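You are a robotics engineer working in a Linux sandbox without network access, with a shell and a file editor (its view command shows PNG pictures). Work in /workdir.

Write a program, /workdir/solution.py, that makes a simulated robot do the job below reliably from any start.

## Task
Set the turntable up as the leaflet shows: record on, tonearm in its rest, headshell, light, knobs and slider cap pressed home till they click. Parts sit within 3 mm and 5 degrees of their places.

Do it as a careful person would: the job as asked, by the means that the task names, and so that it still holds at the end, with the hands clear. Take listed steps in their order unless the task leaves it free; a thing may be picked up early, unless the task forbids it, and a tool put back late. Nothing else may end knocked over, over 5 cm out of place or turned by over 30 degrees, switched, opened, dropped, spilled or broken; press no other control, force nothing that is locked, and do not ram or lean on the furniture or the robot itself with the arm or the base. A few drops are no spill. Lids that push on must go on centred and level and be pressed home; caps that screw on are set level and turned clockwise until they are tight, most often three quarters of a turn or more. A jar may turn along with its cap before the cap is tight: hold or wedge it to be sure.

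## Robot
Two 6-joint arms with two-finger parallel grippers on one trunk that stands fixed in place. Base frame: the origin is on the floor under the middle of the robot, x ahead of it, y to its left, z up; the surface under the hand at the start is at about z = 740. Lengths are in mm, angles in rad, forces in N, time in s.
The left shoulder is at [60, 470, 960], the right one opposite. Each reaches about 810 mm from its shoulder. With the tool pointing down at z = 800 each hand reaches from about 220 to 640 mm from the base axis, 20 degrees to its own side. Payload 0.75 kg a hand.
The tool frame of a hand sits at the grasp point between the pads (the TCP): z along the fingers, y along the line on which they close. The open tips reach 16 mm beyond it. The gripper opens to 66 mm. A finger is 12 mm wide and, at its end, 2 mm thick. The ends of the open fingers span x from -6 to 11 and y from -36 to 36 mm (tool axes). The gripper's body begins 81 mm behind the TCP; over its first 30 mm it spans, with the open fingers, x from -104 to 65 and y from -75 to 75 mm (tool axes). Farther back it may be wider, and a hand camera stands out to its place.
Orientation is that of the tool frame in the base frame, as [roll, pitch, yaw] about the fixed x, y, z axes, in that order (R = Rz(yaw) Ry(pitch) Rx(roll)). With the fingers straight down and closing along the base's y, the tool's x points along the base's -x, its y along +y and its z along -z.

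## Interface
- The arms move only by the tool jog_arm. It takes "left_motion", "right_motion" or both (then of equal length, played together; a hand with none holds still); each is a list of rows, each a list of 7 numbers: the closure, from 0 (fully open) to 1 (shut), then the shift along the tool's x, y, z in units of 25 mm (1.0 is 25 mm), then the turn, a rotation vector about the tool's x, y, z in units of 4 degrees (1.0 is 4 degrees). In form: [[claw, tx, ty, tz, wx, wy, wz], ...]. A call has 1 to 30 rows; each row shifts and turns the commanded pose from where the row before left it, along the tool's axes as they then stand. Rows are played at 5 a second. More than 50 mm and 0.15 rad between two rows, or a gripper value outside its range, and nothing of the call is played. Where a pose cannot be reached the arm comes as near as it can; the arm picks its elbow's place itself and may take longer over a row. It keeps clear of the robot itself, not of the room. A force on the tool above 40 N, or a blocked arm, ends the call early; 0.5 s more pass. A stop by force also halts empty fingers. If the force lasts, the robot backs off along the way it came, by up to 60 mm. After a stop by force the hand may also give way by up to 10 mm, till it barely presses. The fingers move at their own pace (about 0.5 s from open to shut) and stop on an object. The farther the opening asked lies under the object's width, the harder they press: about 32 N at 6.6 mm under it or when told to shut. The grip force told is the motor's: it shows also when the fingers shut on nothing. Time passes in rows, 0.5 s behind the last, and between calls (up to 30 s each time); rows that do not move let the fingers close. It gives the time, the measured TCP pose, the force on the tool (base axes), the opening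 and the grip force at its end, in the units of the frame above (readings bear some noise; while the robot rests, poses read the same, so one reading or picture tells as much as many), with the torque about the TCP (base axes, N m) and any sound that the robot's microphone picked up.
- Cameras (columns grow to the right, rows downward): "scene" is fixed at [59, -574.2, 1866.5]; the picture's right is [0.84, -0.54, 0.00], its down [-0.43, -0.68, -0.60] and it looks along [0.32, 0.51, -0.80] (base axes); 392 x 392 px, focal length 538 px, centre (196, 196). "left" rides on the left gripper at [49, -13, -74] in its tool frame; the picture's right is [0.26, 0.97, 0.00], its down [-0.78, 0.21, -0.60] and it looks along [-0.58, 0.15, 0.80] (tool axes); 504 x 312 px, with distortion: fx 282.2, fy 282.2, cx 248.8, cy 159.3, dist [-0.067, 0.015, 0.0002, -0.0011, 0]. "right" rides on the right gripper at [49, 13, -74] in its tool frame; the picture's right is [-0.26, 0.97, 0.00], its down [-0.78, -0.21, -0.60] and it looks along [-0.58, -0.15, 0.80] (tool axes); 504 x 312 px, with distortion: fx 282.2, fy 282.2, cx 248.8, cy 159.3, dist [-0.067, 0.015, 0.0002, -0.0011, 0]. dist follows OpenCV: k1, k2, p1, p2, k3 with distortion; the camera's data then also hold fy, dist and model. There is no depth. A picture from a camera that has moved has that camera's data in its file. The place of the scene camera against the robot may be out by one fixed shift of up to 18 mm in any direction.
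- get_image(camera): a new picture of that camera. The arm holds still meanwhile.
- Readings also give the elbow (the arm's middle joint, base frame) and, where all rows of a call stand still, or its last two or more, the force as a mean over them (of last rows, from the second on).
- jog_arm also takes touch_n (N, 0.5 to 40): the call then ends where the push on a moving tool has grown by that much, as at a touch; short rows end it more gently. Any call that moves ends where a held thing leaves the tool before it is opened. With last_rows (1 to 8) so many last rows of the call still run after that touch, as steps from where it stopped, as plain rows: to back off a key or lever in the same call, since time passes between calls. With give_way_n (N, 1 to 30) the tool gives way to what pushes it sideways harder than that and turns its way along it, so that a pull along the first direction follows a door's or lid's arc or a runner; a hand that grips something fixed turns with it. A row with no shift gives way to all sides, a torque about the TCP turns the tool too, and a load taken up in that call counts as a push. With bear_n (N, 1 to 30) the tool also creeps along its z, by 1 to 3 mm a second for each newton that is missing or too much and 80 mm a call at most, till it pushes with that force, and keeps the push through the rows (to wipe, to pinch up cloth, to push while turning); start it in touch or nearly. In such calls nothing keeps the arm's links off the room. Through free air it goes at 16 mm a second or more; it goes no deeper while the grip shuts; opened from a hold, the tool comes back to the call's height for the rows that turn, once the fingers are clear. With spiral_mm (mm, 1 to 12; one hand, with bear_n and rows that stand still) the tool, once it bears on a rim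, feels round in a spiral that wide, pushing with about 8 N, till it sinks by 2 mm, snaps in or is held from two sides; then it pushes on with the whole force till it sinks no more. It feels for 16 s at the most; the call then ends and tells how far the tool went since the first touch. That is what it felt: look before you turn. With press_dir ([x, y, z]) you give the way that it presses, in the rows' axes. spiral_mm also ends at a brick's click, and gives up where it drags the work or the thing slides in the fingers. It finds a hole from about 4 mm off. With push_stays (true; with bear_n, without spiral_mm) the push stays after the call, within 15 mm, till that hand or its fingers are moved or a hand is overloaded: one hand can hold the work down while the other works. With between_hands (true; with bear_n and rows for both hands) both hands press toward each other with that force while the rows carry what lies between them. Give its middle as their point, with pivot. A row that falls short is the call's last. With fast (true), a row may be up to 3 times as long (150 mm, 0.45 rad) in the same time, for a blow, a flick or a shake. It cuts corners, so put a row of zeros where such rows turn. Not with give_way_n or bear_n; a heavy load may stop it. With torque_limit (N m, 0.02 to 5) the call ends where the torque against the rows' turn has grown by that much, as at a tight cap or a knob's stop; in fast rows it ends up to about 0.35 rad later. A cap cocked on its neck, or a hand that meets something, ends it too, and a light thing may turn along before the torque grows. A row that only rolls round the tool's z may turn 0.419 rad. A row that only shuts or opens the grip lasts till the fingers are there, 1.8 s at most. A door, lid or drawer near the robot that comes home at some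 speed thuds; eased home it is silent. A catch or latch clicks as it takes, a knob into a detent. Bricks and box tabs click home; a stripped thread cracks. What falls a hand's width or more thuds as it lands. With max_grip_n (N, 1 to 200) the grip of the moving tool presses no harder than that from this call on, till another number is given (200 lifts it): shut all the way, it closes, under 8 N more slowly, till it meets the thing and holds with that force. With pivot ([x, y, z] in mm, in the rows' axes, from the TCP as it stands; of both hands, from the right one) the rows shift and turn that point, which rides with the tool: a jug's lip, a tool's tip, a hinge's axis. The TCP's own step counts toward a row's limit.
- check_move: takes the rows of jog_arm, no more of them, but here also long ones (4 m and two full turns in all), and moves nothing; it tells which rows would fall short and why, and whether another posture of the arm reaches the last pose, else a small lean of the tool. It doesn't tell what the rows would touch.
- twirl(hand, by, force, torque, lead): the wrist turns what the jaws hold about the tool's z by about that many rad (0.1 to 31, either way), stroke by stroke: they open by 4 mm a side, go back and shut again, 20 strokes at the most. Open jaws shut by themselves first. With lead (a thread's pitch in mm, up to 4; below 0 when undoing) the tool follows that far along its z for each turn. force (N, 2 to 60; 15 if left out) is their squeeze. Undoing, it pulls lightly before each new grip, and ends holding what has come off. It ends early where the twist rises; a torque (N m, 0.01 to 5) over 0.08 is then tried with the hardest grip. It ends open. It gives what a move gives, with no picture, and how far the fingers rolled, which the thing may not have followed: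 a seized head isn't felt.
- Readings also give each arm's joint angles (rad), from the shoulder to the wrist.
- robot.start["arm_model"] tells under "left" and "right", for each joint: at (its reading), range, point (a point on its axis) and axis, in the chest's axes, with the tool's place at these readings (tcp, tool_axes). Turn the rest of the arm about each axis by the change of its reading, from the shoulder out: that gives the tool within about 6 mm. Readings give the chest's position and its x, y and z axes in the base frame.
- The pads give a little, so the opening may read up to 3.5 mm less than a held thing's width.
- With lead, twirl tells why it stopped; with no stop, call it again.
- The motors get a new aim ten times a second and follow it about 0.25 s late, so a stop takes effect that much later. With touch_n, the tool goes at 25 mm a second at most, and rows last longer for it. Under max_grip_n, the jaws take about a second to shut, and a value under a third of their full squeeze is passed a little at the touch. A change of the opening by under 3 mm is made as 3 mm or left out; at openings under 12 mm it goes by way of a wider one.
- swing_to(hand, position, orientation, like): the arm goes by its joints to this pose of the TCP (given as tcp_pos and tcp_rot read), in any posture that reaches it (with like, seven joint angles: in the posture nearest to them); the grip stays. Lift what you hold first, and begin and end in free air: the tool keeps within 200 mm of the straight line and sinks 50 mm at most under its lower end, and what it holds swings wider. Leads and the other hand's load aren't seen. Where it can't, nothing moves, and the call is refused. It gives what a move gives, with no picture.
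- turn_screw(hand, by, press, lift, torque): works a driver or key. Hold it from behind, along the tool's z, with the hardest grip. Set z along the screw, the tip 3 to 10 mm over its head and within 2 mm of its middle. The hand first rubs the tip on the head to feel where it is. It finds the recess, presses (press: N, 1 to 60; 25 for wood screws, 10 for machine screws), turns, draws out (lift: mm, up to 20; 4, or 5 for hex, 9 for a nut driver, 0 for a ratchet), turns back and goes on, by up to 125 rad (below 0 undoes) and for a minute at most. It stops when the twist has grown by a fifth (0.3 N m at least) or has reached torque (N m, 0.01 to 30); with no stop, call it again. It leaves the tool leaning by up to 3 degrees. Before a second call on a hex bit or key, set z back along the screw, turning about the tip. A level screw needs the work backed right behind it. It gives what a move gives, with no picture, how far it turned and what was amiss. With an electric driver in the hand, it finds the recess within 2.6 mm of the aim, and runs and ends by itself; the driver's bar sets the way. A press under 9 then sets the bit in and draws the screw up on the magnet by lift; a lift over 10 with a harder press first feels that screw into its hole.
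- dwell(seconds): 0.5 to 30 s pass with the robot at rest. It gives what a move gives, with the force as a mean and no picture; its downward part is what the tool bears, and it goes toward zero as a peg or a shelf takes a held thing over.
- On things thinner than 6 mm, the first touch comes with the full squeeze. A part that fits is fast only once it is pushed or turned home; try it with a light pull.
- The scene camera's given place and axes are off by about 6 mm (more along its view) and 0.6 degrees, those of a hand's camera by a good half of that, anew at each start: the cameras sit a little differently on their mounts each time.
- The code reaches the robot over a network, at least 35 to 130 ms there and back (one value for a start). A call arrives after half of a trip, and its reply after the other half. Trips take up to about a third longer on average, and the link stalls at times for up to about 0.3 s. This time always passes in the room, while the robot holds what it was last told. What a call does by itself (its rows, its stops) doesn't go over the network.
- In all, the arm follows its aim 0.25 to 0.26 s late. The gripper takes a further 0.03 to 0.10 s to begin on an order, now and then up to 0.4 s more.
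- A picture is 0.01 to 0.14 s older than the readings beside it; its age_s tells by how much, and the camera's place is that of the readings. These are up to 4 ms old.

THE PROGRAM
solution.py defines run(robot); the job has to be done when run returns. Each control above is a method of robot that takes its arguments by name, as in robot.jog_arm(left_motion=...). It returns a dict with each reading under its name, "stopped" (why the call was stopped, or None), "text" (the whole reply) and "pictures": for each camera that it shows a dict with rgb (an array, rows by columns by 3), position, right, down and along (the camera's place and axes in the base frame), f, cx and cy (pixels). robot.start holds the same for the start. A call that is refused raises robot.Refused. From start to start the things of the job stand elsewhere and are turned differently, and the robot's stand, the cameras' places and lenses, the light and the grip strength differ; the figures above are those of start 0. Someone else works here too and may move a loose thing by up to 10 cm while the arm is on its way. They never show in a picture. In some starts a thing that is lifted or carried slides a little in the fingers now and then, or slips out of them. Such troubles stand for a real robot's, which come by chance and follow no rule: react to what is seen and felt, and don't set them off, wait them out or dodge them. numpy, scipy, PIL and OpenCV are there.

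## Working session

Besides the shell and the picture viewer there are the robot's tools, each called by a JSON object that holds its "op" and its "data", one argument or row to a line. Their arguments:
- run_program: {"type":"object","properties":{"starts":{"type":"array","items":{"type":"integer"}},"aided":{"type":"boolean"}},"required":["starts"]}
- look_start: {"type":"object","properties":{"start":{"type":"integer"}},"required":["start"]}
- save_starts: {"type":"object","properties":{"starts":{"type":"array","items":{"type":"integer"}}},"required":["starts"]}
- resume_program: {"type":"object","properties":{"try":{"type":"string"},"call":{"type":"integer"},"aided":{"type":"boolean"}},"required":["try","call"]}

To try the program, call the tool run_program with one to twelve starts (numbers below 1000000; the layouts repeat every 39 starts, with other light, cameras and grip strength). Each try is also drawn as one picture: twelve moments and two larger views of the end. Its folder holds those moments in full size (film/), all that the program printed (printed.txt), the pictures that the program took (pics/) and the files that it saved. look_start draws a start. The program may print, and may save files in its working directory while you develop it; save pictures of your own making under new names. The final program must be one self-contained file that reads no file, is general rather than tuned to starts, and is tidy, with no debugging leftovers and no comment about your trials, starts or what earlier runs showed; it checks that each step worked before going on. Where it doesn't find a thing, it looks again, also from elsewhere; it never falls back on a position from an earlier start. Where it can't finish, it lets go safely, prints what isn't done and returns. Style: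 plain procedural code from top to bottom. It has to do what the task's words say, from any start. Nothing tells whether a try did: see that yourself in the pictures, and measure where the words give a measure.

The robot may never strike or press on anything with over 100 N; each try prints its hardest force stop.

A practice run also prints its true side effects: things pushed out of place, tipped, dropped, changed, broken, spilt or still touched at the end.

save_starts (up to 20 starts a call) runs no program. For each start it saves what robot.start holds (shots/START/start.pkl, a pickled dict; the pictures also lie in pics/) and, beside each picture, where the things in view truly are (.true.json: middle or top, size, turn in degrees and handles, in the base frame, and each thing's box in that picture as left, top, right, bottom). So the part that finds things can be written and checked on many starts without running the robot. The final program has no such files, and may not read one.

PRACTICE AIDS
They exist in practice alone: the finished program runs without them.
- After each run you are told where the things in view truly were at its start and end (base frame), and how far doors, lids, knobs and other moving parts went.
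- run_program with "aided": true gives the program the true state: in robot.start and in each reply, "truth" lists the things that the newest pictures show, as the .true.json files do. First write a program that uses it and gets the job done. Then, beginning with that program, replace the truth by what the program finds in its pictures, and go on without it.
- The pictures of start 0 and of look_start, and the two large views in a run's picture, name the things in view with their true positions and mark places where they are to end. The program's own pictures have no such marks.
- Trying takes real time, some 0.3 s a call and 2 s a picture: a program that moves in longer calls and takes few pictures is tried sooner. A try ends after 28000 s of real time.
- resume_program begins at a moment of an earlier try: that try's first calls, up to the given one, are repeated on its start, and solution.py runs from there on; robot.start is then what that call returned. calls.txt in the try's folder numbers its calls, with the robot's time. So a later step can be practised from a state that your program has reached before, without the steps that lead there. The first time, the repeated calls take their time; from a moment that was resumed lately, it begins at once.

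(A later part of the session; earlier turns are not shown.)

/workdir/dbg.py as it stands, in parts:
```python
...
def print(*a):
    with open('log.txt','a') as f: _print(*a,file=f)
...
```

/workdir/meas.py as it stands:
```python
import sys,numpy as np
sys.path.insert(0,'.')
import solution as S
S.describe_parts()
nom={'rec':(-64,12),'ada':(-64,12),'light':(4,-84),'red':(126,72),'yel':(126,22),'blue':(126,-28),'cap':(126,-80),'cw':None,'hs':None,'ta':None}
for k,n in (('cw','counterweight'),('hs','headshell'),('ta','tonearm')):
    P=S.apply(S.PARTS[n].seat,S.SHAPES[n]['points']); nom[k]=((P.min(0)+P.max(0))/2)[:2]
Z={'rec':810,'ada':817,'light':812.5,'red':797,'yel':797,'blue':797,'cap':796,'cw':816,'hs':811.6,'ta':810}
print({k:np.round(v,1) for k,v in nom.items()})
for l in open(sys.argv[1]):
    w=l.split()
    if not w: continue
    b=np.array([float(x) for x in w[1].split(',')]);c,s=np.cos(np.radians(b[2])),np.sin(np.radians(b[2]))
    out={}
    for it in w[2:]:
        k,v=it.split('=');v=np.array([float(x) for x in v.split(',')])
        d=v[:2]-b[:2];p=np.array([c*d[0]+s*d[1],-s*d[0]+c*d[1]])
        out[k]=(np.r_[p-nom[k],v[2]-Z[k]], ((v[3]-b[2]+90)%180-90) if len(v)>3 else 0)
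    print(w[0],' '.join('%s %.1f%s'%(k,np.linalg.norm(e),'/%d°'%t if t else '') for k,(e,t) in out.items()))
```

```bash
cd /workdir; cp solution.py final_050.py; python - <<'E'
import ast,re,collections
src=open('solution.py').read(); t=ast.parse(src)
loads=collections.Counter(n.id for n in ast.walk(t) if isinstance(n,ast.Name) and isinstance(n.ctx,ast.Load))
for n in t.body:
    if isinstance(n,(ast.FunctionDef,ast.ClassDef)) and not loads[n.name] and n.name!='run': print('unused def',n.name)
    if isinstance(n,ast.Assign):
        for x in ast.walk(n.targets[0]):
            if isinstance(x,ast.Name) and isinstance(x.ctx,ast.Store) and not loads[x.id]: print('unused const',x.id)
    if isinstance(n,ast.FunctionDef):
        st={x.id for x in ast.walk(n) if isinstance(x,ast.Name) and isinstance(x.ctx,ast.Store)}|{a.arg for a in n.args.args}
        ld={x.id for x in ast.walk(n) if isinstance(x,ast.Name) and isinstance(x.ctx,ast.Load)}
        if st-ld-{'_'}: print(n.name,'unused',st-ld-{'_'})
attrs_s={x.attr for x in ast.walk(t) if isinstance(x,ast.Attribute) and isinstance(x.ctx,ast.Store)}
attrs_l={x.attr for x in ast.walk(t) if isinstance(x,ast.Attribute) and isinstance(x.ctx,ast.Load)}
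print('attrs never read',attrs_s-attrs_l)
print(len([n for n in t.body if isinstance(n,ast.FunctionDef)]),'functions')
E
grep -n "#" solution.py | cut -c1-160; grep -n -i "trial\|start [0-9]\|earlier run\|debug\|todo\|print(" solution.py
```

```text
unused def wrap
press unused {'force'}
attrs never read {'force', 'reply'}
197 functions
16:# The arms: waist, shoulder, elbow, forearm, wrist and roll.
41:# How far off the mount, the six links and the camera may be: three shifts and three turns each.
45:# For each colour, how redness, yellowness and brightness drop at its outer edge, and how much any edge counts.
53:# The ranges of hue, saturation and brightness of the things' colours, with the table at TABLE_TINT.
63:# The turntable's base, in its own frame: x toward the controls, y toward the back.
78:# Spots on the table to look at, ways to look at them (distance and sight line),
79:# and views of the base (spot, distance, and side, tilt and spin of the tool).
103:# ---------------------------------------------------------------- poses
190:# ---------------------------------------------------------------- shapes
191:# A shape is a list of convex solids and printed lines. Each is cut into short edges that carry
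192:# the normals of the faces beside them, a point on their inner side and the colour found there.
316:# ---------------------------------------------------------------- the hand and the turntable's base
391:# ---------------------------------------------------------------- the parts
392:# Each part's frame has z up as the part is to sit; the counterweight's z is its bore.
514:# ---------------------------------------------------------------- fitting shapes to pictures
678:# ---------------------------------------------------------------- the arms' geometry
807:# ---------------------------------------------------------------- moving the arms
978:# ---------------------------------------------------------------- keeping clear of things
1157:# ---------------------------------------------------------------- measuring things that are about where expected
1293:# ---------------------------------------------------------------- finding things wherever they lie
1531:# ---------------------------------------------------------------- choosing hands and holds
1532:# A stop is a pose of a part, with all the stances in which a hand can hold it there.
1533:# A leg takes the part from one stop to another in one hand and with one hold.
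1767:# ---------------------------------------------------------------- picking up and putting down
1926:# ---------------------------------------------------------------- seating the parts
2197:# ---------------------------------------------------------------- the job
635:        trial = z[:, None] + size * rng.normal(size=(len(z), 30, z.shape[1]))
636:        trial[:, 0] = z
637:        rating = rate(trial.reshape(-1, z.shape[1])).reshape(len(z), -1)
638:        z, score = trial[np.arange(len(z)), rating.argmax(1)], rating.max(1)
2382:        print("Stopped:", trouble)
2385:    print("Not done: " + ", ".join(undone) if undone else "The turntable is set up.")
```

{"op": "run_program", "data": {
  "starts": [281,282,283,284,285,286,287,288,289,290,291,292]
}}

```text
start 281: the simulator could not run this start; take another

start 282: the simulator could not run this start; take another

start 283: the program ran to its end; ended at 1193 s after 645 calls; force stops 0; side effects: none; picture: runs/051_start283/film.png
truly, at the start (base frame, mm): turntable base middle [540.0, 65.0, 780.0], turned -82.0 degrees; spindle hub middle [357.0, 152.0, 761.0], turned -109.0 degrees; platter middle [412.0, 383.0, 747.0], turned -8.0 degrees; slipmat middle [549.0, 373.0, 832.0], turned -92.0 degrees; single adapter middle [362.0, -94.0, 748.0], turned 85.0 degrees; vinyl record middle [607.0, 372.0, 835.0], turned -92.0 degrees; tonearm middle [534.0, -145.0, 753.0], turned -91.0 degrees; counterweight middle [488.0, -221.0, 770.0], turned -93.0 degrees; headshell middle [334.0, -33.0, 749.0], turned -112.0 degrees; target light middle [295.0, -211.0, 747.0], turned 98.0 degrees; red knob middle [420.0, -168.0, 749.0], turned -123.0 degrees; yellow knob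 middle [368.0, 80.0, 749.0], turned 57.0 degrees; blue knob middle [367.0, 257.0, 749.0], turned 114.0 degrees; slider cap middle [386.0, -255.0, 747.0], turned -178.0 degrees; parts block middle [513.0, -221.0, 750.0], turned -93.0 degrees; record rack middle [579.0, 373.0, 760.0], turned -92.0 degrees
truly, at the end (base frame, mm): turntable base middle [514.0, 42.0, 780.0], turned -79.0 degrees; spindle hub middle [514.0, 107.0, 808.0], turned 23.0 degrees; slipmat middle [515.0, 107.0, 808.0], turned 46.0 degrees; single adapter middle [514.0, 107.0, 817.0], turned 105.0 degrees; vinyl record middle [515.0, 107.0, 810.0], turned -110.0 degrees; tonearm middle [549.0, -10.0, 810.0], turned -79.0 degrees; counterweight middle [601.0, 0.0, 816.0], turned -79.0 degrees; headshell middle [458.0, -28.0, 812.0], turned -79.0 degrees; target light middle [432.0, 22.0, 813.0], turned -151.0 degrees; red knob middle [608.0, -68.0, 797.0], turned -159.0 degrees; yellow knob middle [559.0, -78.0, 797.0], turned 58.0 degrees; blue knob middle [510.0, -87.0, 797.0], turned -155.0 degrees; slider cap middle [459.0, -97.0, 796.0], turned -79.0 degrees
The turntable is set up.

start 284: the simulator could not run this start; take another

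start 285: the program ran to its end; ended at 1229 s after 652 calls; force stops 0; side effects: none; picture: runs/051_start285/film.png
truly, at the start (base frame, mm): turntable base middle [405.0, -74.0, 780.0], turned -90.0 degrees; spindle hub middle [228.0, 132.0, 761.0], turned 85.0 degrees; platter middle [288.0, 291.0, 747.0], turned -60.0 degrees; slipmat middle [462.0, 227.0, 832.0], turned -97.0 degrees; single adapter middle [210.0, 13.0, 748.0], turned -129.0 degrees; vinyl record middle [519.0, 220.0, 835.0], turned -97.0 degrees; tonearm middle [418.0, -311.0, 753.0], turned -58.0 degrees; counterweight middle [372.0, -412.0, 770.0], turned -95.0 degrees; headshell middle [206.0, -204.0, 749.0], turned -96.0 degrees; target light middle [546.0, -267.0, 747.0], turned -81.0 degrees; red knob middle [253.0, -288.0, 749.0], turned -5.0 degrees; yellow knob middle [255.0, -59.0, 749.0], turned -175.0 degrees; blue knob middle [290.0, -425.0, 749.0], turned 66.0 degrees; slider cap middle [265.0, -122.0, 747.0], turned 168.0 degrees; parts block middle [397.0, -414.0, 750.0], turned -95.0 degrees; record rack middle [491.0, 223.0, 760.0], turned -97.0 degrees
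truly, at the end (base frame, mm): turntable base middle [405.0, -74.0, 780.0], turned -90.0 degrees; spindle hub middle [417.0, -10.0, 808.0], turned -79.0 degrees; single adapter middle [417.0, -9.0, 817.0], turned 124.0 degrees; vinyl record middle [416.0, -9.0, 810.0], turned 30.0 degrees; tonearm middle [430.0, -132.0, 810.0], turned -89.0 degrees; counterweight middle [483.0, -131.0, 816.0], turned 91.0 degrees; headshell middle [337.0, -133.0, 812.0], turned -89.0 degrees; target light middle [321.0, -78.0, 813.0], turned -84.0 degrees; red knob middle [478.0, -199.0, 797.0], turned -176.0 degrees; yellow knob middle [428.0, -199.0, 797.0], turned -114.0 degrees; blue knob middle [378.0, -200.0, 797.0], turned 110.0 degrees; slider cap middle [326.0, -200.0, 796.0], turned -91.0 degrees; parts block middle [397.0, -415.0, 750.0], turned -94.0 degrees
The turntable is set up.

start 286: the program ran to its end; ended at 1093 s after 624 calls; force stops 0; side effects: none; picture: runs/051_start286/film.png
truly, at the start (base frame, mm): turntable base middle [415.0, -30.0, 780.0], turned -90.0 degrees; spindle hub middle [235.0, 141.0, 761.0], turned -72.0 degrees; platter middle [283.0, 287.0, 747.0], turned 90.0 degrees; slipmat middle [466.0, 241.0, 832.0], turned -83.0 degrees; single adapter middle [232.0, 56.0, 748.0], turned 20.0 degrees; vinyl record middle [524.0, 248.0, 835.0], turned -83.0 degrees; tonearm middle [529.0, -249.0, 753.0], turned -73.0 degrees; counterweight middle [496.0, -334.0, 770.0], turned -88.0 degrees; headshell middle [241.0, -140.0, 749.0], turned -97.0 degrees; target light middle [336.0, -255.0, 747.0], turned 80.0 degrees; red knob middle [322.0, -366.0, 749.0], turned 21.0 degrees; yellow knob middle [560.0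, -95.0, 749.0], turned -36.0 degrees; blue knob middle [241.0, -80.0, 749.0], turned -101.0 degrees; slider cap middle [329.0, -421.0, 747.0], turned 175.0 degrees; parts block middle [521.0, -332.0, 750.0], turned -88.0 degrees; record rack middle [496.0, 245.0, 760.0], turned -83.0 degrees
truly, at the end (base frame, mm): turntable base middle [415.0, -30.0, 780.0], turned -90.0 degrees; platter middle [427.0, 34.0, 799.0], turned -100.0 degrees; single adapter middle [427.0, 34.0, 817.0], turned 80.0 degrees; vinyl record middle [426.0, 34.0, 810.0], turned 28.0 degrees; tonearm middle [440.0, -88.0, 810.0], turned -90.0 degrees; counterweight middle [492.0, -88.0, 816.0], turned -90.0 degrees; headshell middle [347.0, -88.0, 812.0], turned -90.0 degrees; target light middle [331.0, -34.0, 812.0], turned -79.0 degrees; red knob middle [487.0, -156.0, 797.0], turned -96.0 degrees; yellow knob middle [437.0, -156.0, 797.0], turned 46.0 degrees; blue knob middle [387.0, -156.0, 797.0], turned -123.0 degrees; slider cap middle [335.0, -156.0, 796.0], turned -90.0 degrees
The turntable is set up.

start 287: the simulator could not run this start; take another

start 288: the simulator could not run this start; take another

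start 289: the program ran to its end; ended at 1286 s after 689 calls; force stops 1, the hardest at 40 N; side effects: none; picture: runs/051_start289/film.png
truly, at the start (base frame, mm): turntable base middle [476.0, -38.0, 780.0], turned 91.0 degrees; spindle hub middle [273.0, 117.0, 761.0], turned -67.0 degrees; platter middle [341.0, 301.0, 747.0], turned 130.0 degrees; slipmat middle [501.0, 257.0, 832.0], turned -99.0 degrees; single adapter middle [286.0, 26.0, 748.0], turned 58.0 degrees; vinyl record middle [559.0, 248.0, 835.0], turned -99.0 degrees; tonearm middle [507.0, -241.0, 753.0], turned -95.0 degrees; counterweight middle [541.0, -344.0, 770.0], turned -60.0 degrees; headshell middle [274.0, -194.0, 749.0], turned -126.0 degrees; target light middle [375.0, -396.0, 747.0], turned 19.0 degrees; red knob middle [363.0, -246.0, 749.0], turned -94.0 degrees; yellow knob middle [321.0, -272.0, 749.0], turned 80.0 degrees; blue knob middle [329.0, -67.0, 749.0], turned 155.0 degrees; slider cap middle [267.0, -307.0, 747.0], turned -111.0 degrees; parts block middle [562.0, -331.0, 750.0], turned -60.0 degrees; record rack middle [531.0, 252.0, 760.0], turned -99.0 degrees
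truly, at the end (base frame, mm): turntable base middle [475.0, -38.0, 780.0], turned 91.0 degrees; single adapter middle [464.0, -102.0, 817.0], turned 30.0 degrees; vinyl record middle [463.0, -102.0, 810.0], turned 36.0 degrees; tonearm middle [449.0, 19.0, 810.0], turned 92.0 degrees; counterweight middle [397.0, 18.0, 816.0], turned -88.0 degrees; headshell middle [542.0, 22.0, 812.0], turned 92.0 degrees; target light middle [558.0, -32.0, 813.0], turned -161.0 degrees; red knob middle [400.0, 86.0, 797.0], turned 165.0 degrees; yellow knob middle [450.0, 87.0, 797.0], turned -69.0 degrees; blue knob middle [500.0, 88.0, 797.0], turned 167.0 degrees; slider cap middle [552.0, 90.0, 796.0], turned 93.0 degrees
The turntable is set up.

start 290: the program ran to its end; ended at 1100 s after 621 calls; force stops 0; side effects: none; picture: runs/051_start290/film.png
truly, at the start (base frame, mm): turntable base middle [445.0, -78.0, 780.0], turned -90.0 degrees; spindle hub middle [263.0, -23.0, 761.0], turned -104.0 degrees; platter middle [305.0, 213.0, 747.0], turned -2.0 degrees; slipmat middle [448.0, 250.0, 832.0], turned -99.0 degrees; single adapter middle [209.0, -241.0, 748.0], turned -154.0 degrees; vinyl record middle [506.0, 241.0, 835.0], turned -99.0 degrees; tonearm middle [485.0, -322.0, 753.0], turned -104.0 degrees; counterweight middle [423.0, -417.0, 770.0], turned -99.0 degrees; headshell middle [268.0, -303.0, 749.0], turned -120.0 degrees; target light middle [264.0, -452.0, 747.0], turned 32.0 degrees; red knob middle [293.0, -130.0, 749.0], turned -139.0 degrees; yellow knob middle [207.0, -173.0, 749.0], turned -110.0 degrees; blue knob middle [238.0, -126.0, 749.0], turned 29.0 degrees; slider cap middle [434.0, -511.0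, 747.0], turned 179.0 degrees; record rack middle [477.0, 245.0, 760.0], turned -99.0 degrees; parts block middle [448.0, -421.0, 750.0], turned -99.0 degrees
truly, at the end (base frame, mm): turntable base middle [444.0, -78.0, 780.0], turned -90.0 degrees; platter middle [456.0, -14.0, 799.0], turned -160.0 degrees; single adapter middle [456.0, -14.0, 817.0], turned 66.0 degrees; vinyl record middle [455.0, -13.0, 810.0], turned -140.0 degrees; tonearm middle [469.0, -136.0, 810.0], turned -90.0 degrees; counterweight middle [523.0, -136.0, 816.0], turned 90.0 degrees; headshell middle [376.0, -136.0, 812.0], turned -90.0 degrees; target light middle [360.0, -83.0, 813.0], turned -110.0 degrees; red knob middle [517.0, -204.0, 797.0], turned -35.0 degrees; yellow knob middle [467.0, -204.0, 797.0], turned 112.0 degrees; blue knob middle [417.0, -204.0, 797.0], turned 39.0 degrees; slider cap middle [365.0, -205.0, 796.0], turned -89.0 degrees
The turntable is set up.

start 291: the simulator could not run this start; take another

start 292: the simulator could not run this start; take another
```

```bash
cd /workdir; ls -d runs/051_* runs/046_*; for d in runs/051_start28[1248]* runs/051_start29[12]; do ls -la $d 2>/dev/null | head; done; free -g; nproc; df -h /workdir /tmp | cat; du -sh runs; grep -h RSS runs/049_start*/log.txt | tail -12; cat /sys/fs/cgroup/memory.max /sys/fs/cgroup/memory.events 2>/dev/null
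```

```text
runs/046_start230
runs/046_start231
runs/046_start232
runs/046_start233
runs/046_start234
runs/046_start235
runs/046_start236
runs/046_start237
runs/046_start238
runs/046_start239
runs/046_start240
runs/046_start241
runs/051_start281
runs/051_start282
runs/051_start283
runs/051_start284
runs/051_start285
runs/051_start286
runs/051_start287
runs/051_start288
runs/051_start289
runs/051_start290
runs/051_start291
runs/051_start292
total 128
drwxr-xr-x   4 agent agent   4096 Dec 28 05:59 .
drwxr-xr-x 168 agent agent   4096 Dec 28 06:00 ..
drwxr-xr-x   2 agent agent   4096 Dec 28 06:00 .link
drwxr-xr-x   2 agent agent   4096 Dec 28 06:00 pics
-rw-r--r--   1 agent agent      0 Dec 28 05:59 printed.txt
-rw-r--r--   1 agent agent 113597 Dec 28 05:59 solution.py
total 128
drwxr-xr-x   4 agent agent   4096 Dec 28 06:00 .
drwxr-xr-x 168 agent agent   4096 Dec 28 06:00 ..
drwxr-xr-x   2 agent agent   4096 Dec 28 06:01 .link
drwxr-xr-x   2 agent agent   4096 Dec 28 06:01 pics
-rw-r--r--   1 agent agent      0 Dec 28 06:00 printed.txt
-rw-r--r--   1 agent agent 113597 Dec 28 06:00 solution.py
total 128
drwxr-xr-x   4 agent agent   4096 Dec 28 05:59 .
drwxr-xr-x 168 agent agent   4096 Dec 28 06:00 ..
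drwxr-xr-x   2 agent agent   4096 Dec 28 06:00 .link
drwxr-xr-x   2 agent agent   4096 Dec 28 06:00 pics
-rw-r--r--   1 agent agent      0 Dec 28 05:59 printed.txt
-rw-r--r--   1 agent agent 113597 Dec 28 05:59 solution.py
total 128
drwxr-xr-x   4 agent agent   4096 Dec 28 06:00 .
drwxr-xr-x 168 agent agent   4096 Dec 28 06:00 ..
drwxr-xr-x   2 agent agent   4096 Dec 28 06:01 .link
drwxr-xr-x   2 agent agent   4096 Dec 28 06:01 pics
-rw-r--r--   1 agent agent      0 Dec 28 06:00 printed.txt
-rw-r--r--   1 agent agent 113597 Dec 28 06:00 solution.py
total 128
drwxr-xr-x   4 agent agent   4096 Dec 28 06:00 .
drwxr-xr-x 168 agent agent   4096 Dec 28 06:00 ..
drwxr-xr-x   2 agent agent   4096 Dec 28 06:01 .link
drwxr-xr-x   2 agent agent   4096 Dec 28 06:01 pics
-rw-r--r--   1 agent agent      0 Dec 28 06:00 printed.txt
-rw-r--r--   1 agent agent 113597 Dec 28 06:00 solution.py
total 128
drwxr-xr-x   4 agent agent   4096 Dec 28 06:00 .
drwxr-xr-x 168 agent agent   4096 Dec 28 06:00 ..
drwxr-xr-x   2 agent agent   4096 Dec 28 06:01 .link
drwxr-xr-x   2 agent agent   4096 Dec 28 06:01 pics
-rw-r--r--   1 agent agent      0 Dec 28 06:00 printed.txt
-rw-r--r--   1 agent agent 113597 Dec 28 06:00 solution.py
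               total        used        free      shared  buff/cache   available
Mem:               3           0           3           0           0           3
Swap:              0           0           0
2
Filesystem      Size  Used Avail Use% Mounted on
/dev/vda        252G   14G   68G  17% /
/dev/vda        252G   14G   68G  17% /
13G	runs
RSS 232 CPU 115
RSS 242 CPU 135
RSS 248 CPU 130
RSS 233 CPU 105
RSS 233 CPU 120
RSS 224 CPU 98
RSS 243 CPU 116
RSS 231 CPU 102
RSS 225 CPU 93
RSS 232 CPU 106
RSS 227 CPU 109
RSS 225 CPU 99
```

```bash
cd /workdir; for d in runs/051_start28[12478] runs/051_start29[12] runs/046_start23[1-4]; do echo $d $(ls $d/pics | wc -l) $(ls $d/pics | tail -1); done; for d in runs/051_start28[3569] runs/051_start290; do echo $d $(stat -c %y $d/solution.py $d/film.png | cut -c12-19); done
cat > e51.txt <<'E'
283 514,42,-79 ada=514,107,817 rec=515,107,810 ta=549,-10,810,-79 cw=601,0,816 hs=458,-28,812,-79 light=432,22,813 red=608,-68,797 yel=559,-78,797 blue=510,-87,797 cap=459,-97,796,-79
285 405,-74,-90 ada=417,-9,817 rec=416,-9,810 ta=430,-132,810,-89 cw=483,-131,816 hs=337,-133,812,-89 light=321,-78,813 red=478,-199,797 yel=428,-199,797 blue=378,-200,797 cap=326,-200,796,-91
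286 415,-30,-90 ada=427,34,817 rec=426,34,810 ta=440,-88,810,-90 cw=492,-88,816 hs=347,-88,812,-90 light=331,-34,812 red=487,-156,797 yel=437,-156,797 blue=387,-156,797 cap=335,-156,796,-90
289 475,-38,91 ada=464,-102,817 rec=463,-102,810 ta=449,19,810,92 cw=397,18,816 hs=542,22,812,92 light=558,-32,813 red=400,86,797 yel=450,87,797 blue=500,88,797 cap=552,90,796,93
290 444,-78,-90 ada=456,-14,817 rec=455,-13,810 ta=469,-136,810,-90 cw=523,-136,816 hs=376,-136,812,-90 light=360,-83,813 red=517,-204,797 yel=467,-204,797 blue=417,-204,797 cap=365,-205,796,-89
E
sed -i "s/^Z=/nom['hs'][0]=58\nZ=/" meas.py; python meas.py e51.txt; grep -n -i "force\|stop" runs/051_start289/calls.txt | head; grep -n "\.force\|\.reply\|wrap(" src/*.py dbg.py | cut -c1-170
```

```text
runs/051_start281 58 098_right.png
runs/051_start282 60 101_right.png
runs/051_start284 56 096_right.png
runs/051_start287 62 105_right.png
runs/051_start288 52 090_right.png
runs/051_start291 62 103_right.png
runs/051_start292 62 104_right.png
runs/046_start231 52 086_right.png
runs/046_start232 62 103_right.png
runs/046_start233 56 094_right.png
runs/046_start234 62 104_right.png
runs/051_start283 05:59:58 00:00:00
runs/051_start285 06:00:33 00:00:00
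runs/051_start286 05:59:57 00:00:00
runs/051_start289 06:00:09 00:00:00
runs/051_start290 06:00:10 00:00:00
{'rec': array([-64,  12]), 'ada': array([-64,  12]), 'light': array([  4, -84]), 'red': array([126,  72]), 'yel': array([126,  22]), 'blue': array([126, -28]), 'cap': array([126, -80]), 'cw': array([58., 78.]), 'hs': array([ 58. , -68.2]), 'ta': array([58. , 24.5])}
283 ada 0.4 rec 1.4 ta 0.3 cw 0.6 hs 0.4 light 0.6 red 0.7 yel 0.8 blue 0.6 cap 0.5
285 ada 1.0 rec 1.4 ta 0.5/1° cw 1.0 hs 1.1/1° light 0.5 red 1.4 yel 1.4 blue 1.0 cap 1.0/-1°
286 ada 0.0 rec 1.0 ta 0.5 cw 1.0 hs 0.4 light 0.5 red 0.0 yel 0.0 blue 0.0 cap 0.0
289 ada 0.2 rec 1.1 ta 0.7/1° cw 1.2 hs 0.9/1° light 1.2 red 1.1 yel 1.0 blue 0.9 cap 1.0/2°
290 ada 0.0 rec 1.4 ta 0.5 cw 1.0 hs 0.4 light 1.1 red 1.0 yel 1.0 blue 1.0 cap 1.4/1°
src/10_geom.py:78:def wrap(degrees):
src/50_move.py:22:        arm.force = np.array(reply.get(hand + "_mean force", reply[hand + "_ft_force"]))
src/50_move.py:23:    JOB.reply = reply
src/80_handle.py:134:        trace("tow", done=100 * done, n=force, miss=gap_between(tool_pose(hand), between(start, end, done)), force=arm.force)
src/80_handle.py:159:    trace("towed", thing=thing, wanted=(goal - before)[:3, 3], way=way, turn=wrap(heading(PLACES[thing][:3, 0]) - heading(before[:3, 0])))
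src/80_handle.py:231:    trace("press", n=force, left=gap_between(tool_pose(hand), T, point)[:3] @ way, miss=gap_between(tool_pose(hand), T, point), force=arm.force)
dbg.py:13:    head='%4d %4.0f '%(JOB.robot.n,JOB.reply['clock'])
dbg.py:45:                if norm(d)>3.5 and not (mine and mine[0] in JOB.seated and 'rel' in old and norm(t['rel']-old['rel'])<3.5): print('     MOVED',s.n,t['name'],d,'
dbg.py:86:    print('     TRUE',name,apply(inv(B),t['centre'])-apply(PARTS[name].seat,m),'tilt',t['tilt'],'yaw %.0f'%wrap(t['yaw']-TRUTH['turntable base']['yaw']))
dbg.py:111:    LOG.append(('play',dict(n=JOB.robot.n,hand=hand,a0=a,q0=q,a1=arm.aim.copy(),q1=arm.q.copy(),rows=len(aims),o=o,bias=arm.bias.copy(),force=arm.force)));retu
```

```bash
cd /workdir; for d in runs/051_start28[12478] runs/051_start29[12] runs/046_start23[1-4]; do echo $d start $(stat -c %y $d/solution.py | cut -c12-19) first $(ls -tr --time-style=full-iso -l $d/pics | sed -n 2p | awk '{print substr($7,1,8)}') last $(ls -t --time-style=full-iso -l $d/pics | sed -n 2p | awk '{print substr($7,1,8), $9}') link $(stat -c %y $d/.link | cut -c12-19) $(ls -a $d/.link | tr '\n' ' '); done; ls runs/051_start281/pics | grep png | tr '\n' ' '; echo; ls -l --time-style=full-iso runs/051_start283/pics | grep png | awk '{print $9, substr($7,1,8)}' | head -45 | tr '\n' ';'; cat runs/051_start281/pics/098_right.json | cut -c1-400
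```

```text
runs/051_start281 start 05:59:58 first 00:00:00 last 00:00:00 000_left.json link 06:00:54 . .. answer0 answer1 answer10 answer11 answer12 answer13 answer14 answer15 answer16 answer17 answer18 answer19 answer2 answer20 answer21 answer22 answer23 answer24 answer25 answer26 answer27 answer28 answer29 answer3 answer30 answer31 answer32 answer33 answer34 answer35 answer36 answer37 answer38 answer39 answer4 answer40 answer41 answer42 answer43 answer44 answer45 answer46 answer47 answer48 answer49 answer5 answer50 answer51 answer52 answer53 answer54 answer55 answer56 answer57 answer58 answer59 answer6 answer60 answer61 answer62 answer63 answer64 answer65 answer66 answer67 answer68 answer69 answer7 answer70 answer71 answer72 answer73 answer74 answer75 answer76 answer77 answer78 answer79 answer8 answer80 answer81 answer82 answer83 answer9 call1 call10 call11 call12 call13 call14 call15 call16 call17 call18 call19 call2 call20 call21 call22 call23 call24 call25 call26 call27 call28 call29 call3 call30 call31 call32 call33 call34 call35 call36 call37 call38 call39 call4 call40 call41 call42 call43 call44 call45 call46 call47 call48 call49 call5 call50 call51 call52 call53 call54 call55 call56 call57 call58 call59 call6 call60 call61 call62 call63 call64 call65 call66 call67 call68 call69 call7 call70 call71 call72 call73 call74 call75 call76 call77 call78 call79 call8 call80 call81 call82 call83 call9 pid up
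runs/051_start282 start 06:00:31 first 00:00:00 last 00:00:00 000_left.json link 06:01:28 . .. answer0 answer1 answer10 answer11 answer12 answer13 answer14 answer15 answer16 answer17 answer18 answer19 answer2 answer20 answer21 answer22 answer23 answer24 answer25 answer26 answer27 answer28 answer29 answer3 answer30 answer31 answer32 answer33 answer34 answer35 answer36 answer37 answer38 answer39 answer4 answer40 answer41 answer42 answer43 answer44 answer45 answer46 answer47 answer48 answer49 answer5 answer50 answer51 answer52 answer53 answer54 answer55 answer56 answer57 answer58 answer59 answer6 answer60 answer61 answer62 answer63 answer64 answer65 answer66 answer67 answer68 answer69 answer7 answer70 answer71 answer72 answer73 answer74 answer75 answer76 answer77 answer78 answer79 answer8 answer80 answer81 answer82 answer83 answer84 answer85 answer86 answer9 call1 call10 call11 call12 call13 call14 call15 call16 call17 call18 call19 call2 call20 call21 call22 call23 call24 call25 call26 call27 call28 call29 call3 call30 call31 call32 call33 call34 call35 call36 call37 call38 call39 call4 call40 call41 call42 call43 call44 call45 call46 call47 call48 call49 call5 call50 call51 call52 call53 call54 call55 call56 call57 call58 call59 call6 call60 call61 call62 call63 call64 call65 call66 call67 call68 call69 call7 call70 call71 call72 call73 call74 call75 call76 call77 call78 call79 call8 call80 call81 call82 call83 call84 call85 call86 call9 pid up
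runs/051_start284 start 05:59:58 first 00:00:00 last 00:00:00 000_left.json link 06:00:53 . .. answer0 answer1 answer10 answer11 answer12 answer13 answer14 answer15 answer16 answer17 answer18 answer19 answer2 answer20 answer21 answer22 answer23 answer24 answer25 answer26 answer27 answer28 answer29 answer3 answer30 answer31 answer32 answer33 answer34 answer35 answer36 answer37 answer38 answer39 answer4 answer40 answer41 answer42 answer43 answer44 answer45 answer46 answer47 answer48 answer49 answer5 answer50 answer51 answer52 answer53 answer54 answer55 answer56 answer57 answer58 answer59 answer6 answer60 answer61 answer62 answer63 answer64 answer65 answer66 answer67 answer68 answer69 answer7 answer70 answer71 answer72 answer73 answer74 answer75 answer76 answer77 answer78 answer79 answer8 answer80 answer81 answer9 call1 call10 call11 call12 call13 call14 call15 call16 call17 call18 call19 call2 call20 call21 call22 call23 call24 call25 call26 call27 call28 call29 call3 call30 call31 call32 call33 call34 call35 call36 call37 call38 call39 call4 call40 call41 call42 call43 call44 call45 call46 call47 call48 call49 call5 call50 call51 call52 call53 call54 call55 call56 call57 call58 call59 call6 call60 call61 call62 call63 call64 call65 call66 call67 call68 call69 call7 call70 call71 call72 call73 call74 call75 call76 call77 call78 call79 call8 call80 call81 call9 pid up
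runs/051_start287 start 06:00:33 first 00:00:00 last 00:00:00 000_left.json link 06:01:38 . .. answer0 answer1 answer10 answer11 answer12 answer13 answer14 answer15 answer16 answer17 answer18 answer19 answer2 answer20 answer21 answer22 answer23 answer24 answer25 answer26 answer27 answer28 answer29 answer3 answer30 answer31 answer32 answer33 answer34 answer35 answer36 answer37 answer38 answer39 answer4 answer40 answer41 answer42 answer43 answer44 answer45 answer46 answer47 answer48 answer49 answer5 answer50 answer51 answer52 answer53 answer54 answer55 answer56 answer57 answer58 answer59 answer6 answer60 answer61 answer62 answer63 answer64 answer65 answer66 answer67 answer68 answer69 answer7 answer70 answer71 answer72 answer73 answer74 answer75 answer76 answer77 answer78 answer79 answer8 answer80 answer81 answer82 answer83 answer84 answer85 answer86 answer87 answer88 answer89 answer9 call1 call10 call11 call12 call13 call14 call15 call16 call17 call18 call19 call2 call20 call21 call22 call23 call24 call25 call26 call27 call28 call29 call3 call30 call31 call32 call33 call34 call35 call36 call37 call38 call39 call4 call40 call41 call42 call43 call44 call45 call46 call47 call48 call49 call5 call50 call51 call52 call53 call54 call55 call56 call57 call58 call59 call6 call60 call61 call62 call63 call64 call65 call66 call67 call68 call69 call7 call70 call71 call72 call73 call74 call75 call76 call77 call78 call79 call8 call80 call81 call82 call83 call84 call85 call86 call87 call88 call89 call9 pid up
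runs/051_start288 start 06:00:10 first 00:00:00 last 00:00:00 000_left.json link 06:01:01 . .. answer0 answer1 answer10 answer11 answer12 answer13 answer14 answer15 answer16 answer17 answer18 answer19 answer2 answer20 answer21 answer22 answer23 answer24 answer25 answer26 answer27 answer28 answer29 answer3 answer30 answer31 answer32 answer33 answer34 answer35 answer36 answer37 answer38 answer39 answer4 answer40 answer41 answer42 answer43 answer44 answer45 answer46 answer47 answer48 answer49 answer5 answer50 answer51 answer52 answer53 answer54 answer55 answer56 answer57 answer58 answer59 answer6 answer60 answer61 answer62 answer63 answer64 answer65 answer66 answer67 answer68 answer69 answer7 answer70 answer71 answer72 answer73 answer74 answer75 answer76 answer8 answer9 call1 call10 call11 call12 call13 call14 call15 call16 call17 call18 call19 call2 call20 call21 call22 call23 call24 call25 call26 call27 call28 call29 call3 call30 call31 call32 call33 call34 call35 call36 call37 call38 call39 call4 call40 call41 call42 call43 call44 call45 call46 call47 call48 call49 call5 call50 call51 call52 call53 call54 call55 call56 call57 call58 call59 call6 call60 call61 call62 call63 call64 call65 call66 call67 call68 call69 call7 call70 call71 call72 call73 call74 call75 call76 call8 call9 pid up
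runs/051_start291 start 06:00:09 first 00:00:00 last 00:00:00 000_left.json link 06:01:06 . .. answer0 answer1 answer10 answer11 answer12 answer13 answer14 answer15 answer16 answer17 answer18 answer19 answer2 answer20 answer21 answer22 answer23 answer24 answer25 answer26 answer27 answer28 answer29 answer3 answer30 answer31 answer32 answer33 answer34 answer35 answer36 answer37 answer38 answer39 answer4 answer40 answer41 answer42 answer43 answer44 answer45 answer46 answer47 answer48 answer49 answer5 answer50 answer51 answer52 answer53 answer54 answer55 answer56 answer57 answer58 answer59 answer6 answer60 answer61 answer62 answer63 answer64 answer65 answer66 answer67 answer68 answer69 answer7 answer70 answer71 answer72 answer73 answer74 answer75 answer76 answer77 answer78 answer79 answer8 answer80 answer81 answer82 answer83 answer84 answer85 answer86 answer87 answer88 answer9 call1 call10 call11 call12 call13 call14 call15 call16 call17 call18 call19 call2 call20 call21 call22 call23 call24 call25 call26 call27 call28 call29 call3 call30 call31 call32 call33 call34 call35 call36 call37 call38 call39 call4 call40 call41 call42 call43 call44 call45 call46 call47 call48 call49 call5 call50 call51 call52 call53 call54 call55 call56 call57 call58 call59 call6 call60 call61 call62 call63 call64 call65 call66 call67 call68 call69 call7 call70 call71 call72 call73 call74 call75 call76 call77 call78 call79 call8 call80 call81 call82 call83 call84 call85 call86 call87 call88 call9 pid up
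runs/051_start292 start 06:00:32 first 00:00:00 last 00:00:00 000_left.json link 06:01:33 . .. answer0 answer1 answer10 answer11 answer12 answer13 answer14 answer15 answer16 answer17 answer18 answer19 answer2 answer20 answer21 answer22 answer23 answer24 answer25 answer26 answer27 answer28 answer29 answer3 answer30 answer31 answer32 answer33 answer34 answer35 answer36 answer37 answer38 answer39 answer4 answer40 answer41 answer42 answer43 answer44 answer45 answer46 answer47 answer48 answer49 answer5 answer50 answer51 answer52 answer53 answer54 answer55 answer56 answer57 answer58 answer59 answer6 answer60 answer61 answer62 answer63 answer64 answer65 answer66 answer67 answer68 answer69 answer7 answer70 answer71 answer72 answer73 answer74 answer75 answer76 answer77 answer78 answer79 answer8 answer80 answer81 answer82 answer83 answer84 answer85 answer86 answer87 answer88 answer9 call1 call10 call11 call12 call13 call14 call15 call16 call17 call18 call19 call2 call20 call21 call22 call23 call24 call25 call26 call27 call28 call29 call3 call30 call31 call32 call33 call34 call35 call36 call37 call38 call39 call4 call40 call41 call42 call43 call44 call45 call46 call47 call48 call49 call5 call50 call51 call52 call53 call54 call55 call56 call57 call58 call59 call6 call60 call61 call62 call63 call64 call65 call66 call67 call68 call69 call7 call70 call71 call72 call73 call74 call75 call76 call77 call78 call79 call8 call80 call81 call82 call83 call84 call85 call86 call87 call88 call9 pid up
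runs/046_start231 start 03:14:17 first 00:00:00 last 00:00:00 000_left.json link 03:14:55 . .. answer0 answer1 answer10 answer11 answer12 answer13 answer14 answer15 answer16 answer17 answer18 answer19 answer2 answer20 answer21 answer22 answer23 answer24 answer25 answer26 answer27 answer28 answer29 answer3 answer30 answer31 answer32 answer33 answer34 answer35 answer36 answer37 answer38 answer39 answer4 answer40 answer41 answer42 answer43 answer44 answer45 answer46 answer47 answer48 answer49 answer5 answer50 answer51 answer52 answer53 answer54 answer55 answer56 answer57 answer58 answer59 answer6 answer60 answer61 answer62 answer63 answer64 answer65 answer66 answer67 answer68 answer69 answer7 answer70 answer71 answer72 answer73 answer8 answer9 call1 call10 call11 call12 call13 call14 call15 call16 call17 call18 call19 call2 call20 call21 call22 call23 call24 call25 call26 call27 call28 call29 call3 call30 call31 call32 call33 call34 call35 call36 call37 call38 call39 call4 call40 call41 call42 call43 call44 call45 call46 call47 call48 call49 call5 call50 call51 call52 call53 call54 call55 call56 call57 call58 call59 call6 call60 call61 call62 call63 call64 call65 call66 call67 call68 call69 call7 call70 call71 call72 call73 call8 call9 pid up
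runs/046_start232 start 03:14:16 first 00:00:00 last 00:00:00 000_left.json link 03:15:05 . .. answer0 answer1 answer10 answer11 answer12 answer13 answer14 answer15 answer16 answer17 answer18 answer19 answer2 answer20 answer21 answer22 answer23 answer24 answer25 answer26 answer27 answer28 answer29 answer3 answer30 answer31 answer32 answer33 answer34 answer35 answer36 answer37 answer38 answer39 answer4 answer40 answer41 answer42 answer43 answer44 answer45 answer46 answer47 answer48 answer49 answer5 answer50 answer51 answer52 answer53 answer54 answer55 answer56 answer57 answer58 answer59 answer6 answer60 answer61 answer62 answer63 answer64 answer65 answer66 answer67 answer68 answer69 answer7 answer70 answer71 answer72 answer73 answer74 answer75 answer76 answer77 answer78 answer79 answer8 answer80 answer81 answer82 answer83 answer84 answer85 answer86 answer87 answer88 answer9 call1 call10 call11 call12 call13 call14 call15 call16 call17 call18 call19 call2 call20 call21 call22 call23 call24 call25 call26 call27 call28 call29 call3 call30 call31 call32 call33 call34 call35 call36 call37 call38 call39 call4 call40 call41 call42 call43 call44 call45 call46 call47 call48 call49 call5 call50 call51 call52 call53 call54 call55 call56 call57 call58 call59 call6 call60 call61 call62 call63 call64 call65 call66 call67 call68 call69 call7 call70 call71 call72 call73 call74 call75 call76 call77 call78 call79 call8 call80 call81 call82 call83 call84 call85 call86 call87 call88 call9 pid up
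runs/046_start233 start 03:14:36 first 00:00:00 last 00:00:00 000_left.json link 03:15:27 . .. answer0 answer1 answer10 answer11 answer12 answer13 answer14 answer15 answer16 answer17 answer18 answer19 answer2 answer20 answer21 answer22 answer23 answer24 answer25 answer26 answer27 answer28 answer29 answer3 answer30 answer31 answer32 answer33 answer34 answer35 answer36 answer37 answer38 answer39 answer4 answer40 answer41 answer42 answer43 answer44 answer45 answer46 answer47 answer48 answer49 answer5 answer50 answer51 answer52 answer53 answer54 answer55 answer56 answer57 answer58 answer59 answer6 answer60 answer61 answer62 answer63 answer64 answer65 answer66 answer67 answer68 answer69 answer7 answer70 answer71 answer72 answer73 answer74 answer75 answer76 answer77 answer78 answer79 answer8 answer80 answer9 call1 call10 call11 call12 call13 call14 call15 call16 call17 call18 call19 call2 call20 call21 call22 call23 call24 call25 call26 call27 call28 call29 call3 call30 call31 call32 call33 call34 call35 call36 call37 call38 call39 call4 call40 call41 call42 call43 call44 call45 call46 call47 call48 call49 call5 call50 call51 call52 call53 call54 call55 call56 call57 call58 call59 call6 call60 call61 call62 call63 call64 call65 call66 call67 call68 call69 call7 call70 call71 call72 call73 call74 call75 call76 call77 call78 call79 call8 call80 call9 pid up
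runs/046_start234 start 03:14:27 first 00:00:00 last 00:00:00 000_left.json link 03:15:23 . .. answer0 answer1 answer10 answer11 answer12 answer13 answer14 answer15 answer16 answer17 answer18 answer19 answer2 answer20 answer21 answer22 answer23 answer24 answer25 answer26 answer27 answer28 answer29 answer3 answer30 answer31 answer32 answer33 answer34 answer35 answer36 answer37 answer38 answer39 answer4 answer40 answer41 answer42 answer43 answer44 answer45 answer46 answer47 answer48 answer49 answer5 answer50 answer51 answer52 answer53 answer54 answer55 answer56 answer57 answer58 answer59 answer6 answer60 answer61 answer62 answer63 answer64 answer65 answer66 answer67 answer68 answer69 answer7 answer70 answer71 answer72 answer73 answer74 answer75 answer76 answer77 answer78 answer79 answer8 answer80 answer81 answer82 answer83 answer84 answer85 answer86 answer87 answer88 answer9 call1 call10 call11 call12 call13 call14 call15 call16 call17 call18 call19 call2 call20 call21 call22 call23 call24 call25 call26 call27 call28 call29 call3 call30 call31 call32 call33 call34 call35 call36 call37 call38 call39 call4 call40 call41 call42 call43 call44 call45 call46 call47 call48 call49 call5 call50 call51 call52 call53 call54 call55 call56 call57 call58 call59 call6 call60 call61 call62 call63 call64 call65 call66 call67 call68 call69 call7 call70 call71 call72 call73 call74 call75 call76 call77 call78 call79 call8 call80 call81 call82 call83 call84 call85 call86 call87 call88 call9 pid up
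000_left.png 000_right.png 000_scene.png 003_right.png 008_right.png 012_right.png 015_right.png 019_right.png 023_right.png 026_right.png 032_left.png 036_left.png 039_left.png 043_left.png 046_left.png 050_left.png 055_left.png 058_left.png 062_left.png 065_left.png 070_left.png 073_left.png 077_right.png 080_right.png 084_right.png 087_right.png 091_right.png 094_right.png 098_right.png 
000_left.png 00:00:00;000_right.png 00:00:00;000_scene.png 00:00:00;003_right.png 00:00:00;008_right.png 00:00:00;012_right.png 00:00:00;015_right.png 00:00:00;019_right.png 00:00:00;024_left.png 00:00:00;027_left.png 00:00:00;031_left.png 00:00:00;035_left.png 00:00:00;038_left.png 00:00:00;042_left.png 00:00:00;046_left.png 00:00:00;050_left.png 00:00:00;053_left.png 00:00:00;057_left.png 00:00:00;061_left.png 00:00:00;065_left.png 00:00:00;068_right.png 00:00:00;072_right.png 00:00:00;075_right.png 00:00:00;079_right.png 00:00:00;082_right.png 00:00:00;086_right.png 00:00:00;089_right.png 00:00:00;096_left.png 00:00:00;102_left.png 00:00:00;107_left.png 00:00:00;111_right.png 00:00:00;114_left.png 00:00:00;138_left.png 00:00:00;145_left.png 00:00:00;151_left.png 00:00:00;156_left.png 00:00:00;159_right.png 00:00:00;162_left.png 00:00:00;180_left.png 00:00:00;187_left.png 00:00:00;197_left.png 00:00:00;208_left.png 00:00:00;213_right.png 00:00:00;217_right.png 00:00:00;225_right.png 00:00:00;{"position": [581.4, -114.9, 1130.4], "right": [0.9052, -0.3894, 0.1702], "down": [-0.4177, -0.8891, 0.1875], "along": [0.0783, -0.2408, -0.9674], "f": 282.2, "cx": 248.8, "cy": 159.3, "fy": 282.2, "dist": [-0.067, 0.015, 0.0002, -0.0011, 0], "model": "radial", "age_s": 0.026}
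```

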